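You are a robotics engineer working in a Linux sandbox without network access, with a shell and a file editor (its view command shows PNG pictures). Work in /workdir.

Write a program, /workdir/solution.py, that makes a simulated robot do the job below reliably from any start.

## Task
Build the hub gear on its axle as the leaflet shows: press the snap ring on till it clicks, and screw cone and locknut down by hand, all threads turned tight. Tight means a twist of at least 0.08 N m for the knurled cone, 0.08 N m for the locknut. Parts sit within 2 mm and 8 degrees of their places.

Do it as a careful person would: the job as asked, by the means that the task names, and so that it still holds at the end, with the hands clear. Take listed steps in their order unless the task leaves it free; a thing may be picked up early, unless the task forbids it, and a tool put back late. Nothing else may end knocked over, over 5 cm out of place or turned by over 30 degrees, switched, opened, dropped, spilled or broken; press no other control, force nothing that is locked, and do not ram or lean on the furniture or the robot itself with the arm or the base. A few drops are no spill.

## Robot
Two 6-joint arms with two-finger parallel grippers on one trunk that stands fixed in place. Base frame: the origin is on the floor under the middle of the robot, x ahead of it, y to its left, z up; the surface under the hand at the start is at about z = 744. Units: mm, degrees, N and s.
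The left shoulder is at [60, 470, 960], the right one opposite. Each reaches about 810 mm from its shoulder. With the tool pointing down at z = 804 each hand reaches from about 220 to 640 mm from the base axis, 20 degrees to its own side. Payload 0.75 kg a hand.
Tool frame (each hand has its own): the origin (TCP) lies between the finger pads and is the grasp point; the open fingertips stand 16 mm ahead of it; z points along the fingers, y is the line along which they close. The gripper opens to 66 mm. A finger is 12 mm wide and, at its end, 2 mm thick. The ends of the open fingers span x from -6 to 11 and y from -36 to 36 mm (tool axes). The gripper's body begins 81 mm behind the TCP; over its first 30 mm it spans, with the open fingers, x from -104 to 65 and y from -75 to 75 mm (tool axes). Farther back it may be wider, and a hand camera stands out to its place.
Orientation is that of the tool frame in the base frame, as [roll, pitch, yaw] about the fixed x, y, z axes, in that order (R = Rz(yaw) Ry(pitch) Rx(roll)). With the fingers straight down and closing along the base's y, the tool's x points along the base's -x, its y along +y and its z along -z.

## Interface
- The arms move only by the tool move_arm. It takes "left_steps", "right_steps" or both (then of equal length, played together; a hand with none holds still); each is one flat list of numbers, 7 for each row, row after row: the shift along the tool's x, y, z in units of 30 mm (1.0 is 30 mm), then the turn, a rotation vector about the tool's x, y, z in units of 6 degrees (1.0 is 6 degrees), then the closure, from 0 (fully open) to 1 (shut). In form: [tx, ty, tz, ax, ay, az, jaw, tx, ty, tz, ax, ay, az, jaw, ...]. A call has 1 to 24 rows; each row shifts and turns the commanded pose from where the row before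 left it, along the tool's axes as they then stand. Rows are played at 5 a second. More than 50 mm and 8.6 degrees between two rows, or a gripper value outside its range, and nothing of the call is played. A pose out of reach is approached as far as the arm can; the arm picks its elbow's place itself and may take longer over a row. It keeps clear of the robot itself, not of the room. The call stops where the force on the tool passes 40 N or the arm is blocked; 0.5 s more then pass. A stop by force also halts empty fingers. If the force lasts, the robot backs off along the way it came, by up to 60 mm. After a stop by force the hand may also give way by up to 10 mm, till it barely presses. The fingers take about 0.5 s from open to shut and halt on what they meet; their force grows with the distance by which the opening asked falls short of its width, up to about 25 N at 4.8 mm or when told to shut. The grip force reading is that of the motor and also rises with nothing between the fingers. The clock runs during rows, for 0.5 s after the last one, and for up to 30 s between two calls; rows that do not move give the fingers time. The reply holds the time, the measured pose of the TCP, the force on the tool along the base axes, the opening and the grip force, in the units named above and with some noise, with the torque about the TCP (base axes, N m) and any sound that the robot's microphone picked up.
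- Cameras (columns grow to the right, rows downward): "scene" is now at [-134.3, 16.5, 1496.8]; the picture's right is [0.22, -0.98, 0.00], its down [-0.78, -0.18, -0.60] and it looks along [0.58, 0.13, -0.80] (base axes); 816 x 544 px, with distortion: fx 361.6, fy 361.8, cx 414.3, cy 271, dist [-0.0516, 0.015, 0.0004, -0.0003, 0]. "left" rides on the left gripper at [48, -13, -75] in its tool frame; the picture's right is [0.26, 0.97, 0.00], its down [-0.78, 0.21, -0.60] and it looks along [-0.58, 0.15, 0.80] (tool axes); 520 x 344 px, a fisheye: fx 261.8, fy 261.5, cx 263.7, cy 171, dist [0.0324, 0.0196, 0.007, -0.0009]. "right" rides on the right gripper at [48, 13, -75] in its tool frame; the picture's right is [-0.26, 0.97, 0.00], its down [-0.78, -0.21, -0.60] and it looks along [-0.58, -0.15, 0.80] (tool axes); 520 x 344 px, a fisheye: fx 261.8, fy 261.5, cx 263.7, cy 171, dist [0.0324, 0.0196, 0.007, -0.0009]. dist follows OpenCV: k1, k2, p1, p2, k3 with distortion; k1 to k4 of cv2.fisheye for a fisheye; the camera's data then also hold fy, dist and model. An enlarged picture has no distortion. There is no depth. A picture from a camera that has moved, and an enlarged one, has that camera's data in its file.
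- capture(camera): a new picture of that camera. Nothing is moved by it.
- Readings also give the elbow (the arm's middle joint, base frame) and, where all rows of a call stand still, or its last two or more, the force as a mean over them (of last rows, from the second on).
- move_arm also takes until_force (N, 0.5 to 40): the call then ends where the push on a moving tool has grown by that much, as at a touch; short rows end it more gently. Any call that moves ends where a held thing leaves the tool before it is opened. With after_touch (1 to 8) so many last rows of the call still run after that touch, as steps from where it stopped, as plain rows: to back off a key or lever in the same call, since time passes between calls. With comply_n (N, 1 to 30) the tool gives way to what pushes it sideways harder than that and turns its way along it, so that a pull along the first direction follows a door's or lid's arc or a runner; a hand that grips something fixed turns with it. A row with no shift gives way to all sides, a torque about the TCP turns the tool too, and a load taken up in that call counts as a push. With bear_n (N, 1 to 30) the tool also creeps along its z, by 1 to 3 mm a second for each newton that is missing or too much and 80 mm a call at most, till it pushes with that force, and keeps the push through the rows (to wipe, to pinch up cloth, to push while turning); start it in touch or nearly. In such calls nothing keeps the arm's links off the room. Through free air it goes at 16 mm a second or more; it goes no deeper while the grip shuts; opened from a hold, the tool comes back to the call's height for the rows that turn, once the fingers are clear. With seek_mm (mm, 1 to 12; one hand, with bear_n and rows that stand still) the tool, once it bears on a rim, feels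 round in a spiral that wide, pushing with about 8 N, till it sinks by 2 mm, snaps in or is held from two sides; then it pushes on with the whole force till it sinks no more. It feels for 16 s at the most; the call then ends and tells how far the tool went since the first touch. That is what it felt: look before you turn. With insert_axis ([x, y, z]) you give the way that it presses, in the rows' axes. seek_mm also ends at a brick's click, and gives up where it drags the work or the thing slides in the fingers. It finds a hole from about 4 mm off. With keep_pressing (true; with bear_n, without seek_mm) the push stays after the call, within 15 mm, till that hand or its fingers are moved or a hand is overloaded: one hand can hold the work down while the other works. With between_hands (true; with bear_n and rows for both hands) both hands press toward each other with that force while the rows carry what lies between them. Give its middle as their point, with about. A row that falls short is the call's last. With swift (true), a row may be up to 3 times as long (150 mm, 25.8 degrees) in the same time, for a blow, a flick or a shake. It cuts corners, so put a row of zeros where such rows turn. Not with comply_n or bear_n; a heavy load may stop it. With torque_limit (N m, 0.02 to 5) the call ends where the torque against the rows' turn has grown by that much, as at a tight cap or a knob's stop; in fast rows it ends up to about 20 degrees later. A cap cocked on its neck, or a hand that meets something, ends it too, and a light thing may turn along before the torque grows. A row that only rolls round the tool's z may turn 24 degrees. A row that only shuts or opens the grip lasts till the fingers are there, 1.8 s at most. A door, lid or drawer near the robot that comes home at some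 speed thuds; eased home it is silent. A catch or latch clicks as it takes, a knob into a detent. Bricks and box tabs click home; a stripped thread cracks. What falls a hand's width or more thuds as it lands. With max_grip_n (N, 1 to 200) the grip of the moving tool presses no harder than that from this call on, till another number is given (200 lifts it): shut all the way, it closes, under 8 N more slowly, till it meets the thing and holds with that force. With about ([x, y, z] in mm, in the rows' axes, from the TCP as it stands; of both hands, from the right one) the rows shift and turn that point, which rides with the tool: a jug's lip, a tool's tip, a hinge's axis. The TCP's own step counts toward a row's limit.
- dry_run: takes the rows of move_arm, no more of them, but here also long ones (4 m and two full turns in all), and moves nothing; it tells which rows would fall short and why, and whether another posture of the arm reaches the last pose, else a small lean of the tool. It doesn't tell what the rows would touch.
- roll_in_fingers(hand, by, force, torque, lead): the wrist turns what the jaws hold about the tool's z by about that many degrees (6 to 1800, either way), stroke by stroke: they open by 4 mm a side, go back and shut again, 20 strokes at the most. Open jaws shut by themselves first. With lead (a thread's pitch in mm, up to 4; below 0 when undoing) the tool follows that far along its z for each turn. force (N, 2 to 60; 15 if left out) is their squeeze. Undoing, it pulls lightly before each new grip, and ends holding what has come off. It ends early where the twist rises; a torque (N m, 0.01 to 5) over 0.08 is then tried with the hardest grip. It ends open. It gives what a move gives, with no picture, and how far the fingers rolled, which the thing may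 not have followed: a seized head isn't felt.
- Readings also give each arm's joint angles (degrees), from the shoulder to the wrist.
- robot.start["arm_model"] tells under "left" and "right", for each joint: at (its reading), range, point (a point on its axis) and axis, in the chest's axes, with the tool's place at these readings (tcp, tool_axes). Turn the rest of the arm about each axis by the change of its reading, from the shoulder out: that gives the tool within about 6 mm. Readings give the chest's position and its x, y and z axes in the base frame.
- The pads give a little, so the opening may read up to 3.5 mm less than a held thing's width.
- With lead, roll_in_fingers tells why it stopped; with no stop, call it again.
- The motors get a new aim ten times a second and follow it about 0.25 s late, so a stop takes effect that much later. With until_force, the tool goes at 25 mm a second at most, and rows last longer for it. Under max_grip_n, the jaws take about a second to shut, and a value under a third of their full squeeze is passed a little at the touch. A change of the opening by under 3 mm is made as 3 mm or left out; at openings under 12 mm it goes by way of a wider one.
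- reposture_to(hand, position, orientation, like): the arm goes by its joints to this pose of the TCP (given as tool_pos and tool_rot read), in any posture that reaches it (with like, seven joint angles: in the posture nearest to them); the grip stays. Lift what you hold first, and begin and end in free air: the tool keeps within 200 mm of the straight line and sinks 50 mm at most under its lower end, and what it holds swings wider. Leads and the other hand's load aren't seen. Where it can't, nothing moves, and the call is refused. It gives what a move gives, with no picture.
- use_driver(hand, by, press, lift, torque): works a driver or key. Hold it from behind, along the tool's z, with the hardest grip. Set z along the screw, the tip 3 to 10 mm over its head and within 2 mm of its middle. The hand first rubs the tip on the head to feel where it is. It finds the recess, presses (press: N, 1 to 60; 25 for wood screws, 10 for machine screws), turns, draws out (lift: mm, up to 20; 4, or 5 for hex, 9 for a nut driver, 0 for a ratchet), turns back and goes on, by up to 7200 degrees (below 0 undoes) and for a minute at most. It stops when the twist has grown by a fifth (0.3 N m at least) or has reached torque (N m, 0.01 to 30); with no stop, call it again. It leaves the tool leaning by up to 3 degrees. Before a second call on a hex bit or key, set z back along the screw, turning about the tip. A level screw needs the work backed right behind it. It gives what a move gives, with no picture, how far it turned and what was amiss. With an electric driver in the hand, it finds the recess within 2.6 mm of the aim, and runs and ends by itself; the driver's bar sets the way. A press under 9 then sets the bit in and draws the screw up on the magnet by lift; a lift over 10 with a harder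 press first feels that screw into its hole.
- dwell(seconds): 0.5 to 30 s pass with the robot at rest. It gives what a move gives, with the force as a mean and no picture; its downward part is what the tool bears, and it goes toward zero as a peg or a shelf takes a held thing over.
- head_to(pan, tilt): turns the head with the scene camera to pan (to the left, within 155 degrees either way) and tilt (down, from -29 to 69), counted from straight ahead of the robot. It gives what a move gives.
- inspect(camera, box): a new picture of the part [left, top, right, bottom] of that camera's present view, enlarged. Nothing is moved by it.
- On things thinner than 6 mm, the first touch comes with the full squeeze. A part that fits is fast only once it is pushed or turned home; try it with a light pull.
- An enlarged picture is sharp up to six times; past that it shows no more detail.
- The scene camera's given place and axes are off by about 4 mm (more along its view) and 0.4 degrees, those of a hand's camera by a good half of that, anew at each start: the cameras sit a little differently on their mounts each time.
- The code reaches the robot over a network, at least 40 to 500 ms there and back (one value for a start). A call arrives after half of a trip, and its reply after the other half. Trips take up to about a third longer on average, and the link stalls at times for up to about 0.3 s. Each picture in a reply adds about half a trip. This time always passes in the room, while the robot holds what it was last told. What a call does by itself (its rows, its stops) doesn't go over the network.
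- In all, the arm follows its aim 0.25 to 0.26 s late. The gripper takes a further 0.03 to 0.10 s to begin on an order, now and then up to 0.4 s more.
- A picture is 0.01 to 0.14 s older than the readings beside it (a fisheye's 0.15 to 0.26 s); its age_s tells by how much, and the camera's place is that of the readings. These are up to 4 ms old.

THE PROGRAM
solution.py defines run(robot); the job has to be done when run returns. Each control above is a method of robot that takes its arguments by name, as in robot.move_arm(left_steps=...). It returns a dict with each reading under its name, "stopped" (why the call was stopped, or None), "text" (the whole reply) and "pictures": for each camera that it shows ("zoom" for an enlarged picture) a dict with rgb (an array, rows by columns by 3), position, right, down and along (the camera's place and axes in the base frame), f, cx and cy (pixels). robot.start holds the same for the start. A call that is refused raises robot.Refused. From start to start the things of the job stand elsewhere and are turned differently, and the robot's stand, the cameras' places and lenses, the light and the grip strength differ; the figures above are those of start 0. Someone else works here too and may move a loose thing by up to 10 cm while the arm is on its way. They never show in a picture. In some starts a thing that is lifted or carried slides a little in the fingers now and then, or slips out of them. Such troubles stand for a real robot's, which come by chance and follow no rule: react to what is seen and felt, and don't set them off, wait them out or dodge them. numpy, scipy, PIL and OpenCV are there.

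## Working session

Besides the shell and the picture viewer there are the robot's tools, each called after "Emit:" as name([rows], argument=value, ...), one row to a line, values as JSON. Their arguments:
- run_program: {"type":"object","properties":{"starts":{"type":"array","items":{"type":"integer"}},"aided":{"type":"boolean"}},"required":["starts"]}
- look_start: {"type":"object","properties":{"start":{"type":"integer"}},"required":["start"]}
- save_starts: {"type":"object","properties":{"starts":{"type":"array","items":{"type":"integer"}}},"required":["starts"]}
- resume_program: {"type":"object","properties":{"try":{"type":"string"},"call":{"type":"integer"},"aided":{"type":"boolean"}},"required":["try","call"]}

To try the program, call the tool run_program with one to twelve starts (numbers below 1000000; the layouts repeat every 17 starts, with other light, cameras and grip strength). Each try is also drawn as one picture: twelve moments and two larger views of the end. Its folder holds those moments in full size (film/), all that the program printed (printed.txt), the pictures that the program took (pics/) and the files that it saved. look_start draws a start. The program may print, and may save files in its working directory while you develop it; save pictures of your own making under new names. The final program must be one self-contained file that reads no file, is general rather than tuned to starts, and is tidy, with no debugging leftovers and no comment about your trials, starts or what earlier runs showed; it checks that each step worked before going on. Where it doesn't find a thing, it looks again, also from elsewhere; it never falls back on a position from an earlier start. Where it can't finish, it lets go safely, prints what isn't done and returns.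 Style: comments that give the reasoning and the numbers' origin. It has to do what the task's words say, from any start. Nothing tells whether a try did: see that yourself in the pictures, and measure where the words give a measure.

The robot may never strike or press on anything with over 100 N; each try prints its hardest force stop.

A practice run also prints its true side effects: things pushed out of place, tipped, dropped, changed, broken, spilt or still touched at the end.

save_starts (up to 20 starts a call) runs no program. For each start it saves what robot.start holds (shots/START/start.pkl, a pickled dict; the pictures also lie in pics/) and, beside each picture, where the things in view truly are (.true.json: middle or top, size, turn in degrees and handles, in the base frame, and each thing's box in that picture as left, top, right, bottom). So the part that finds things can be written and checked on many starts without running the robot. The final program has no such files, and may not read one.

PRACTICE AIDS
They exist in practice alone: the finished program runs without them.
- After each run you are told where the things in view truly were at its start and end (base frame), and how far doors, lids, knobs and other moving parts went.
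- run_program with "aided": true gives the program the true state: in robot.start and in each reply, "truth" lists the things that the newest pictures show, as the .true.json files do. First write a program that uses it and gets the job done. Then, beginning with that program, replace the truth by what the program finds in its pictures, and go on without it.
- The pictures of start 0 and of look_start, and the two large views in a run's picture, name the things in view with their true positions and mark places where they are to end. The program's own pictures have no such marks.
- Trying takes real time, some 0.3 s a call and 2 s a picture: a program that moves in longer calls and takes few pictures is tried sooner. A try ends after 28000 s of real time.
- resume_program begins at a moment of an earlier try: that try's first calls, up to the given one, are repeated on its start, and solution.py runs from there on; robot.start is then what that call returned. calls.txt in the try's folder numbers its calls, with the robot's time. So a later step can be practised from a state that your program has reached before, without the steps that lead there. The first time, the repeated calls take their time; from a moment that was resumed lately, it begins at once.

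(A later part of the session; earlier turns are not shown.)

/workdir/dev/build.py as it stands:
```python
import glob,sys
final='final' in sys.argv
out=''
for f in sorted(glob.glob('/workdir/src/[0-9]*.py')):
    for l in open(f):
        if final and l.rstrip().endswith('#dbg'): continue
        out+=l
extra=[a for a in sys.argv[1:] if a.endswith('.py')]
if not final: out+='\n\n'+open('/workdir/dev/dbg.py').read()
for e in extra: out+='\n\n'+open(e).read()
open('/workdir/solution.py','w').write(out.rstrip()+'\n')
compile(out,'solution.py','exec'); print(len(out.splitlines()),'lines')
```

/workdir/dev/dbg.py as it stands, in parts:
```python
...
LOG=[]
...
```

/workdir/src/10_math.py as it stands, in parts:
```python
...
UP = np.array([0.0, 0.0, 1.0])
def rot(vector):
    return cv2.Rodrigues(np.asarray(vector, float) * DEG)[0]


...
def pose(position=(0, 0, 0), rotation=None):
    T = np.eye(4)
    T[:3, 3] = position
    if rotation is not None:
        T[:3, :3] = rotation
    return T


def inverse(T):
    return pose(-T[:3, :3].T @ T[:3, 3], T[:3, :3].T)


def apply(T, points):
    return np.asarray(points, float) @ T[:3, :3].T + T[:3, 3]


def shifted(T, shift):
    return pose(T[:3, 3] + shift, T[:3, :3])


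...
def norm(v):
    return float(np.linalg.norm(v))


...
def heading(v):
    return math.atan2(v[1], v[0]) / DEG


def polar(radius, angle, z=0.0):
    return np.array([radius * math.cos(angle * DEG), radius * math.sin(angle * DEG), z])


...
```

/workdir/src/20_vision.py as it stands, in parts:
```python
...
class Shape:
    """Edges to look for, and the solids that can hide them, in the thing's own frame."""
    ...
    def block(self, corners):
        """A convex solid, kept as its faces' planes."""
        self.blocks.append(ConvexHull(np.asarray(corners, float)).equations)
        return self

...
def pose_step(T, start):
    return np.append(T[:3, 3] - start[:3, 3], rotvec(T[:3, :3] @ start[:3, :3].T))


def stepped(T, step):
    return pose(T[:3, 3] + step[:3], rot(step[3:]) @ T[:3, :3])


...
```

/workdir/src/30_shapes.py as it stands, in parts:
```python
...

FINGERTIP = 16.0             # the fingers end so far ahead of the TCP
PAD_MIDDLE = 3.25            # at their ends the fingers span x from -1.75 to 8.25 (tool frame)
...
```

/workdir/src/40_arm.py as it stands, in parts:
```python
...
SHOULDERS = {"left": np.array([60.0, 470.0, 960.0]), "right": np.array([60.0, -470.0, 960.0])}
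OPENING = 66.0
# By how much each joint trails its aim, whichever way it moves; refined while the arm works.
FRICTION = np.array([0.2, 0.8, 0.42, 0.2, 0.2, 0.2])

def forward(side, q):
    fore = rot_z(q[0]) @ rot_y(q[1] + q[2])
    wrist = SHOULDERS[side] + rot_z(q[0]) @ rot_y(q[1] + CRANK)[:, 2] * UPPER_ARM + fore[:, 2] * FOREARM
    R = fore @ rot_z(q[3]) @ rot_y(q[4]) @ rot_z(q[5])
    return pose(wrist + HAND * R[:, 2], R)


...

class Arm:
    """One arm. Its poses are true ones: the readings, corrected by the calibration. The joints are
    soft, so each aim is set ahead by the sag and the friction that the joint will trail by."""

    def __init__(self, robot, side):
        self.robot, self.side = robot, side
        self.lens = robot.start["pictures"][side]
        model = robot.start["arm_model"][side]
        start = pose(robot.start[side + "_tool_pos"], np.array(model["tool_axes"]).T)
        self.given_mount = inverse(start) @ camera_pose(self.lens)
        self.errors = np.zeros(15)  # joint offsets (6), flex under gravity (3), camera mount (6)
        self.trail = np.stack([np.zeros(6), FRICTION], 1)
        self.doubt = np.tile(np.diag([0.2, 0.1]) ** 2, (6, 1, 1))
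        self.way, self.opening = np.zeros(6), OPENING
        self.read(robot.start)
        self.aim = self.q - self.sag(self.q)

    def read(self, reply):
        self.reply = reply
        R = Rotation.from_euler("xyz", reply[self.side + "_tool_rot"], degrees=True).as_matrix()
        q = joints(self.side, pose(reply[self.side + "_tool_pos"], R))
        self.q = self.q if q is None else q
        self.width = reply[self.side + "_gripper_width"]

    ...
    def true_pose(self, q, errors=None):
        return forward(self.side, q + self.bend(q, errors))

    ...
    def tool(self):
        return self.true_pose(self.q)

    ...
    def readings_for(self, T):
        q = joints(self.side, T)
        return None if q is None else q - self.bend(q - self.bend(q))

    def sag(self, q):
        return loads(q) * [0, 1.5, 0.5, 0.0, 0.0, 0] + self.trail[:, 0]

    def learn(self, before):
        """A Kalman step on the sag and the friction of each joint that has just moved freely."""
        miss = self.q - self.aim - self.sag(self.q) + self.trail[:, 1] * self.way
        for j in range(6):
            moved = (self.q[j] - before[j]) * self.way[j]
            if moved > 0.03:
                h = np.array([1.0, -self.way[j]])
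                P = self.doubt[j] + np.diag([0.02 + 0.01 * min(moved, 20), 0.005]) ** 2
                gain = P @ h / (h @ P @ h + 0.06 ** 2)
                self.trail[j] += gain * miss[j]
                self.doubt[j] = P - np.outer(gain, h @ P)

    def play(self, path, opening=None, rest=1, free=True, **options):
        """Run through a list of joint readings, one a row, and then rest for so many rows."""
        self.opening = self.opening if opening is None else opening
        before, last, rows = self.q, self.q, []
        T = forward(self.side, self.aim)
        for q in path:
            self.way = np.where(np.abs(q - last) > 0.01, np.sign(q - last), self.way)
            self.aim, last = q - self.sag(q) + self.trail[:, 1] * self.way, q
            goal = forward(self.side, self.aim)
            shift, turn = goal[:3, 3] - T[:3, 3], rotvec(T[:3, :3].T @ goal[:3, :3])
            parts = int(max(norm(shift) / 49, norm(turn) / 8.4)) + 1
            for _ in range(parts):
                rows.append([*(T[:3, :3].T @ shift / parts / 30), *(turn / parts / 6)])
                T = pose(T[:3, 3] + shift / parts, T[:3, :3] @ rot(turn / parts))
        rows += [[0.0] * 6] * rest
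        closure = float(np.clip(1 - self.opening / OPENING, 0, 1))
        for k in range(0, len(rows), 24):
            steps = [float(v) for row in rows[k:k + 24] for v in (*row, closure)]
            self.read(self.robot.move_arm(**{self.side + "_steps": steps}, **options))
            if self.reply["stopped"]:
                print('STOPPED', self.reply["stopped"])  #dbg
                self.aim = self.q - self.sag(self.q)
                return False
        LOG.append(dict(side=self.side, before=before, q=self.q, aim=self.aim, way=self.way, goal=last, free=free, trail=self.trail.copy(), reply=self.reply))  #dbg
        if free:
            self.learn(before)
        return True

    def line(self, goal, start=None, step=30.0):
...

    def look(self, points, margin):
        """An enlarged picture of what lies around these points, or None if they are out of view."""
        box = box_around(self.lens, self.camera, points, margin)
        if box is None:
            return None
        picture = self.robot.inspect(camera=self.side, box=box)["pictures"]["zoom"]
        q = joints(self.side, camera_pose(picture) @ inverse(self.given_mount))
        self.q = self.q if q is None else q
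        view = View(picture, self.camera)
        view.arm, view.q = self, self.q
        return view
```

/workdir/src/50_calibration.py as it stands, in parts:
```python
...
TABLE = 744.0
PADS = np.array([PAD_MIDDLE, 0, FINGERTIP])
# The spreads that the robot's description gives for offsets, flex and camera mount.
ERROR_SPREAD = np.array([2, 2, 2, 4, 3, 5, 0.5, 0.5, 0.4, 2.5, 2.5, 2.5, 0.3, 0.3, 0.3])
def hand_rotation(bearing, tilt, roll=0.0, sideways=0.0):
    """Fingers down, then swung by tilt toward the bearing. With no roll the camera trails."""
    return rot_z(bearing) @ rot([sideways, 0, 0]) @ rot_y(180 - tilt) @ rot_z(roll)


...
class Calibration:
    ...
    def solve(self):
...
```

View /workdir/m0.png

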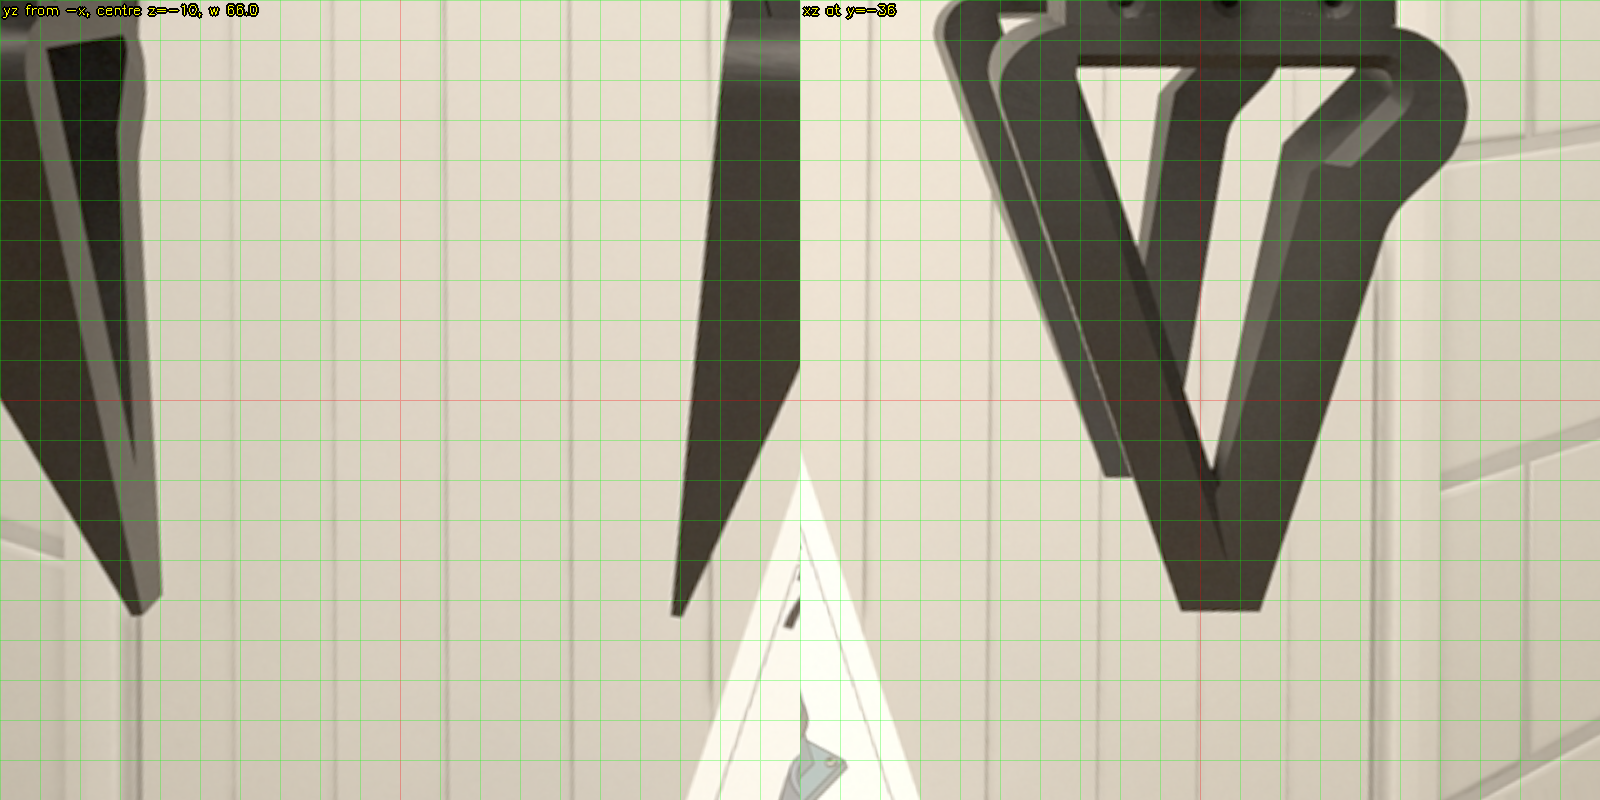

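```bash
cd /workdir; python3 - <<'E'
import re
s=open('src/30_shapes.py').read()
a=s.index('FINGERTIP = 16.0')
s=s[:a]+'''PADS = np.array([2.75, 0.0, 16.0])  # midway between the middles of the 10 mm wide fingertips (tool frame)


def fingers_shape(width):
    """Both fingers at this opening, with the edges that their own camera shows cleanly. They are
    toed in by 5.5 degrees, so they grip with their very ends."""
    s = Shape()
    inner = width / 2 - 0.43 + 0.3 * (66 - width) / 46
    for side in (-1, 1):
        end, middle, root = (np.array([[x, side * (inner + y), z] for x, y in corners]) for z, corners in (
            (16, ((-2.25, 0), (7.75, 0), (7.75, 1), (-2.25, 1))),
            (-30, ((-18.5, 4.4), (22.9, 4.4), (16.5, 22.4), (-18.5, 19.4))),
            (-50, ((-25, 6.4), (33, 6.4), (27, 28), (-25, 28)))))
        s.block(np.vstack([end, middle])).block(np.vstack([middle, root])).line(end[0], end[1], step=0.5)
        for k in (0, 2):
            s.line(end[k], end[k] + 0.8 * (middle[k] - end[k]), step=0.7)
    return s


'''
open('src/30_shapes.py','w').write(s)
s=open('src/50_calibration.py').read()
s=s.replace("PADS = np.array([PAD_MIDDLE, 0, FINGERTIP])\n","")
open('src/50_calibration.py','w').write(s)
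s=open('src/40_arm.py').read()
s=s.replace("FRICTION = np.array([0.2, 0.8, 0.42, 0.2, 0.2, 0.2])","FRICTION = np.array([0.2, 0.75, 0.4, 0.1, 0.1, 0.2])")
a=s.index('    def learn(self'); b=s.index('    def look(self')
s=s[:a]+'''    def learn(self, before):
        """A Kalman step on the sag and the friction of each joint that has just moved freely. The
        robot's own inverse kinematics scatters the joints by 0.05 to 0.2 degrees."""
        miss = self.q - self.want
        for j, scatter in enumerate((0.05, 0.12, 0.2, 0.12, 0.2, 0.15)):
            moved = (self.q[j] - before[j]) * self.way[j]
            if moved > 0.4:
                h = np.array([1.0, -self.way[j]])
                P = self.doubt[j] + np.diag([0.01 + 0.002 * min(moved, 20), 0.003]) ** 2
                gain = P @ h / (h @ P @ h + scatter ** 2)
                self.trail[j] += gain * np.clip(miss[j], -0.6, 0.6)
                self.doubt[j] = P - np.outer(gain, h @ P)

    def play(self, path, opening=None, rest=0, **options):
        """Run through a list of joint readings, one a row, then rest for so many rows."""
        self.opening = self.opening if opening is None else opening
        rows = []
        for q in path:
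            # A waist that is to stay gets no lead, or it would creep on.
            self.way = np.where(np.abs(q - self.want) > 0.01, np.sign(q - self.want), self.way * [0, 1, 1, 1, 1, 1])
            self.want = q
            goal = forward(self.side, q - self.sag(q) + self.trail[:, 1] * self.way)
            whole = pose_step(goal, self.aim)
            for left in range(int(max(norm(whole[:3]) / 49, norm(whole[3:]) / 8.4)) + 1, 0, -1):
                # The robot rounds each row to 0.1 mm and 0.01 degrees; so is it here, to keep count.
                step = pose_step(inverse(self.aim) @ goal, np.eye(4)) / left
                shift, turn = step[:3].round(1), step[3:].round(2)
                rows.append([*(shift / 30), *(turn / 6)])
                self.aim = self.aim @ pose(shift, rot(turn))
        rows += [[0.0] * 6] * rest
        closure = float(np.clip(1 - self.opening / OPENING, 0, 1))
        for k in range(0, len(rows), 24):
            steps = [float(v) for row in rows[k:k + 24] for v in (*row, closure)]
            self.read(self.robot.move_arm(**{self.side + "_steps": steps}, **options))
            if self.reply["stopped"]:
                print('STOPPED', self.reply["stopped"], self.reply["text"][:300])  #dbg
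                self.restart()
                return False
        LOG.append(dict(side=self.side, q=self.q, aim=self.aim, way=self.way, want=self.want, trail=self.trail.copy(), reply=self.reply))  #dbg
        return True

    def restart(self):
        """After a move that the robot led itself, its aim is only roughly known."""
        self.want, self.way, self.anchor = self.q, np.zeros(6), None
        self.aim = forward(self.side, self.q - self.sag(self.q))

    def line(self, goal, start, step=30.0):
        """Joint readings along a straight line, or None where a part of it is out of reach."""
        way = pose_step(goal, start)
        count = int(max(norm(way[:3]) / step, norm(way[3:]) / 6)) + 1
        path = [self.readings_for(stepped(start, way * (k + 1) / count)) for k in range(count)]
        return None if any(q is None for q in path) else path

    def go(self, path, opening=None, rest=1):
        """A long move through free air."""
        before, self.anchor, self.drift = self.q, None, np.zeros(3)
        done = self.play(path, opening, rest)
        if done:
            self.learn(before)
        return done

    def jump(self, T):
        """Go by the joints to a pose in free air. This also makes the aim exactly known again."""
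        self.want, self.anchor = self.readings_for(T), None
        self.way = np.sign(self.want - self.q)
        self.aim = forward(self.side, self.want - self.sag(self.want) + self.trail[:, 1] * self.way)
        rpy = Rotation.from_matrix(self.aim[:3, :3]).as_euler("xyz", degrees=True)
        self.read(self.robot.reposture_to(hand=self.side, position=self.aim[:3, 3].tolist(), orientation=rpy.tolist()))

    def nudge(self, goal, point, opening=None, rest=0, gain=(0.6, 0.6, 0.0)):
        """A fine step that brings a point of the tool to where it is in the goal pose; returns its miss.
        The big joints only go up and down a fixed line, as their friction makes each reversal
        coarse. The light wrist joints make the small sideways corrections."""
        target = apply(goal, point)
        if self.anchor is None or norm((apply(self.anchor, point) - target)[:2]) > 2 or \\
                norm(pose_step(goal, self.anchor)[3:]) > 0.8:
            self.anchor = goal
        plumb = shifted(self.anchor, (target - apply(self.anchor, point) - self.drift) * UP)
        start = self.true_pose(self.want)
        path = self.line(plumb, start, 12.0)
        if path is None:
            raise Trouble("a pose is out of reach")
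        here = apply(self.true_pose(path[-1]), point)
        rate = np.stack([apply(self.true_pose(path[-1] + 0.1 * np.eye(6)[j]), point) - here for j in (3, 4)], 1) / 0.1
        trim = np.zeros(6)
        trim[3:5] = np.linalg.solve(rate[:2].T @ rate[:2] + 0.05 * np.eye(2), rate[:2].T @ (target - here - self.drift)[:2])
        if len(path) > 1:
            path = self.line(self.true_pose(path[-1] + trim), start, 12.0)
        else:
            path = [path[0] + trim]
        self.play(path, opening, rest)
        miss = apply(self.tool, point) - target
        self.drift = np.clip(self.drift + miss * gain, -4, 4)
        return miss

'''+s[b:]
s=s.replace('''        self.way, self.opening = np.zeros(6), OPENING
        self.read(robot.start)
        self.aim = self.q - self.sag(self.q)
''','''        self.opening, self.drift = OPENING, np.zeros(3)
        self.read(robot.start)
        self.restart()
''')
s=s.replace('''class Arm:''','''class Trouble(Exception):
    """A step did not work out."""


class Arm:''')
open('src/40_arm.py','w').write(s)
E
cat > dev/x3.py <<'E'
PARK={'left':pose([330,400,1011],hand_rotation(0,0)),'right':pose([330,-400,1011],hand_rotation(0,0))}
def travel(arm,goal,**k):
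    q=arm.readings_for(goal); n=int(max(np.abs(q-arm.q).max()/5, norm(goal[:3,3]-arm.tool[:3,3])/35))+1
    return arm.go([arm.want+(q-arm.want)*(i+1)/n for i in range(n)],**k)
def run(robot):
    arms=[Arm(robot,s) for s in ('left','right')]
    for a in arms: a.jump(PARK[a.side])
    A=np.array([383,0,744.]); M=[]
    for a in arms:
        b=heading(A-SHOULDERS[a.side])
        for r,t,roll,h in ((400,0,0,70),(480,0,40,140),(570,0,-60,150),(590,0,0,70),(640,20,0,70),(700,35,0,70)):
            P=SHOULDERS[a.side]+polar(r,b+(25 if a.side=='left' else -25)*(h<100)*(r<600)); P[2]=TABLE+h+30
            T=pose(P,hand_rotation(b,t,roll))
            travel(a,shifted(T,[0,0,110-h/2])); a.go(a.line(shifted(T,[0,0,15]),a.true_pose(a.want)))
            ms=[]
            for z in (12,9,6,3,0,-3,-6,-3,-6,-9,-12):
                up=z==-3 and len(ms)>6
                m=a.nudge(shifted(T,[0,0,z]),PADS,gain=(0,0,0) if up else (.6,.6,.3)); ms.append([m@polar(1,b),m@polar(1,b+90),m[2]])
            print(a.side,r,t,roll,h,a.q,a.way); print(np.array(ms).T.round(1)); M.append(ms)
            a.go(a.line(shifted(T,[0,0,110-h/2]),a.true_pose(a.want)))
        print(a.trail.T)
        travel(a,PARK[a.side])
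    print(np.sqrt((np.array(M)**2).mean(0)).T)
    pickle.dump(LOG,open('log.pkl','wb'))
E
python3 dev/build.py dev/x3.py
```

```text
949 lines
```

Emit:
run_program(starts=[0], aided=true)

```text
start 0: the program crashed; ended at 46 s after 44 calls; force stops 0; side effects: none; picture: runs/013_start0/film.png
truly, at the start (base frame, mm): ball cage middle [253.0, 239.0, 747.0], turned -91.0 degrees; ball cage middle [238.0, 179.0, 747.0], turned -112.0 degrees; planet carrier middle [360.0, 188.0, 753.0], turned -90.0 degrees; planet pin middle [277.0, -48.0, 754.0], turned -105.0 degrees; planet gear middle [222.0, 102.0, 753.0], turned -90.0 degrees; planet pin middle [360.0, -78.0, 754.0], turned -37.0 degrees; planet gear middle [238.0, 68.0, 749.0], turned -84.0 degrees; planet pin middle [361.0, 133.0, 754.0], turned 157.0 degrees; planet gear middle [236.0, -52.0, 749.0], turned -104.0 degrees; gear ring middle [452.0, 230.0, 755.0], turned -98.0 degrees; pawl middle [327.0, 36.0, 750.0], turned 143.0 degrees; pawl middle [331.0, -78.0, 750.0], turned -73.0 degrees; bronze clutch middle [286.0, 95.0, 752.0], turned -105.0 degrees; ball ring middle [477.0, 79.0, 753.0], turned -89.0 degrees; sprocket driver middle [369.0, -22.0, 755.0], turned -86.0 degrees; dust ring middle [442.0, -95.0, 753.0], turned -90.0 degrees
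truly, at the end (base frame, mm): ball cage middle [253.0, 239.0, 747.0], turned -91.0 degrees; ball cage middle [238.0, 179.0, 747.0], turned -112.0 degrees; planet carrier middle [360.0, 188.0, 753.0], turned -90.0 degrees; planet pin middle [277.0, -48.0, 754.0], turned -105.0 degrees; planet gear middle [222.0, 102.0, 753.0], turned -90.0 degrees; planet pin middle [360.0, -78.0, 754.0], turned -37.0 degrees; planet gear middle [238.0, 68.0, 749.0], turned -84.0 degrees; planet pin middle [361.0, 133.0, 754.0], turned 157.0 degrees; planet gear middle [236.0, -52.0, 749.0], turned -104.0 degrees; gear ring middle [452.0, 230.0, 755.0], turned -98.0 degrees; pawl middle [327.0, 36.0, 750.0], turned 143.0 degrees; pawl middle [331.0, -78.0, 750.0], turned -73.0 degrees; bronze clutch middle [286.0, 95.0, 752.0], turned -105.0 degrees; ball ring middle [477.0, 79.0, 753.0], turned -89.0 degrees; sprocket driver middle [369.0, -22.0, 755.0], turned -86.0 degrees; dust ring middle [442.0, -95.0, 753.0], turned -90.0 degrees
left 400 0 0 70 [-30.47  21.5  106.64  -0.06  51.99  24.97] [-0.  1.  1. -1. -1.  1.]
[[ 0.3 -0.1  0.2  0.5 -0.1  0.6  0.1 -0.9 -1.1 -0.2  0.7]
 [-0.   0.7  0.  -0.2 -0.1 -0.  -0.2  0.2  0.8  0.4  0.4]
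 [-0.4  0.  -0.1  0.1  0.5 -0.4 -0.1  0.8 -0.5 -0.1  0.2]]
left 480 0 40 140 [-55.57  28.38  79.84   0.23  71.72  40.16] [-0.  1.  1. -1. -1.  1.]
[[ 1.4  0.2 -1.2 -0.4  0.2 -0.3  0.6 -0.5 -0.1 -0.6  0.2]
 [-1.1  0.4  0.5 -0.6 -0.7 -0.5  0.7 -0.3 -0.2  0.3  0.3]
 [ 1.5 -0.2 -0.4  0.2 -0.5  0.3  0.2 -2.4 -1.2 -0.1  0. ]]
left 570 0 -60 150 [-55.52  50.41  38.06   0.07  91.26 -60.32] [-0. -1.  1.  1. -1. -1.]
[[-0.2  0.1  0.2 -0.  -0.4  0.3 -0.4 -0.8 -0.2  0.3  0.1]
 [-1.3  0.7 -0.3  0.   0.   0.1  0.3 -0.4 -0.3 -0.2  0.1]
 [-1.2  1.6 -1.2  1.3  0.6  2.1 -1.7 -2.5 -1.7  1.5  1.5]]
Traceback (most recent call last):
  File "solution.py", line 939, in run
    travel(a,shifted(T,[0,0,110-h/2])); a.go(a.line(shifted(T,[0,0,15]),a.true_pose(a.want)))
    ~~~~~~^^^^^^^^^^^^^^^^^^^^^^^^^^^^
  File "solution.py", line 928, in travel
    q=arm.readings_for(goal); n=int(max(np.abs(q-arm.q).max()/5, norm(goal[:3,3]-arm.tool[:3,3])/35))+1
                                               ~^~~~~~
TypeError: unsupported operand type(s) for -: 'NoneType' and 'float'
```

```bash
cd /workdir; head -32 runs/013_start0/printed.txt
```

```text
left 400 0 0 70 [-30.47  21.5  106.64  -0.06  51.99  24.97] [-0.  1.  1. -1. -1.  1.]
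[[ 0.3 -0.1  0.2  0.5 -0.1  0.6  0.1 -0.9 -1.1 -0.2  0.7]
 [-0.   0.7  0.  -0.2 -0.1 -0.  -0.2  0.2  0.8  0.4  0.4]
 [-0.4  0.  -0.1  0.1  0.5 -0.4 -0.1  0.8 -0.5 -0.1  0.2]]
left 480 0 40 140 [-55.57  28.38  79.84   0.23  71.72  40.16] [-0.  1.  1. -1. -1.  1.]
[[ 1.4  0.2 -1.2 -0.4  0.2 -0.3  0.6 -0.5 -0.1 -0.6  0.2]
 [-1.1  0.4  0.5 -0.6 -0.7 -0.5  0.7 -0.3 -0.2  0.3  0.3]
 [ 1.5 -0.2 -0.4  0.2 -0.5  0.3  0.2 -2.4 -1.2 -0.1  0. ]]
left 570 0 -60 150 [-55.52  50.41  38.06   0.07  91.26 -60.32] [-0. -1.  1.  1. -1. -1.]
[[-0.2  0.1  0.2 -0.  -0.4  0.3 -0.4 -0.8 -0.2  0.3  0.1]
 [-1.3  0.7 -0.3  0.   0.   0.1  0.3 -0.4 -0.3 -0.2  0.1]
 [-1.2  1.6 -1.2  1.3  0.6  2.1 -1.7 -2.5 -1.7  1.5  1.5]]
Traceback (most recent call last):
  File "solution.py", line 939, in run
    travel(a,shifted(T,[0,0,110-h/2])); a.go(a.line(shifted(T,[0,0,15]),a.true_pose(a.want)))
    ~~~~~~^^^^^^^^^^^^^^^^^^^^^^^^^^^^
  File "solution.py", line 928, in travel
    q=arm.readings_for(goal); n=int(max(np.abs(q-arm.q).max()/5, norm(goal[:3,3]-arm.tool[:3,3])/35))+1
                                               ~^~~~~~
TypeError: unsupported operand type(s) for -: 'NoneType' and 'float'
```

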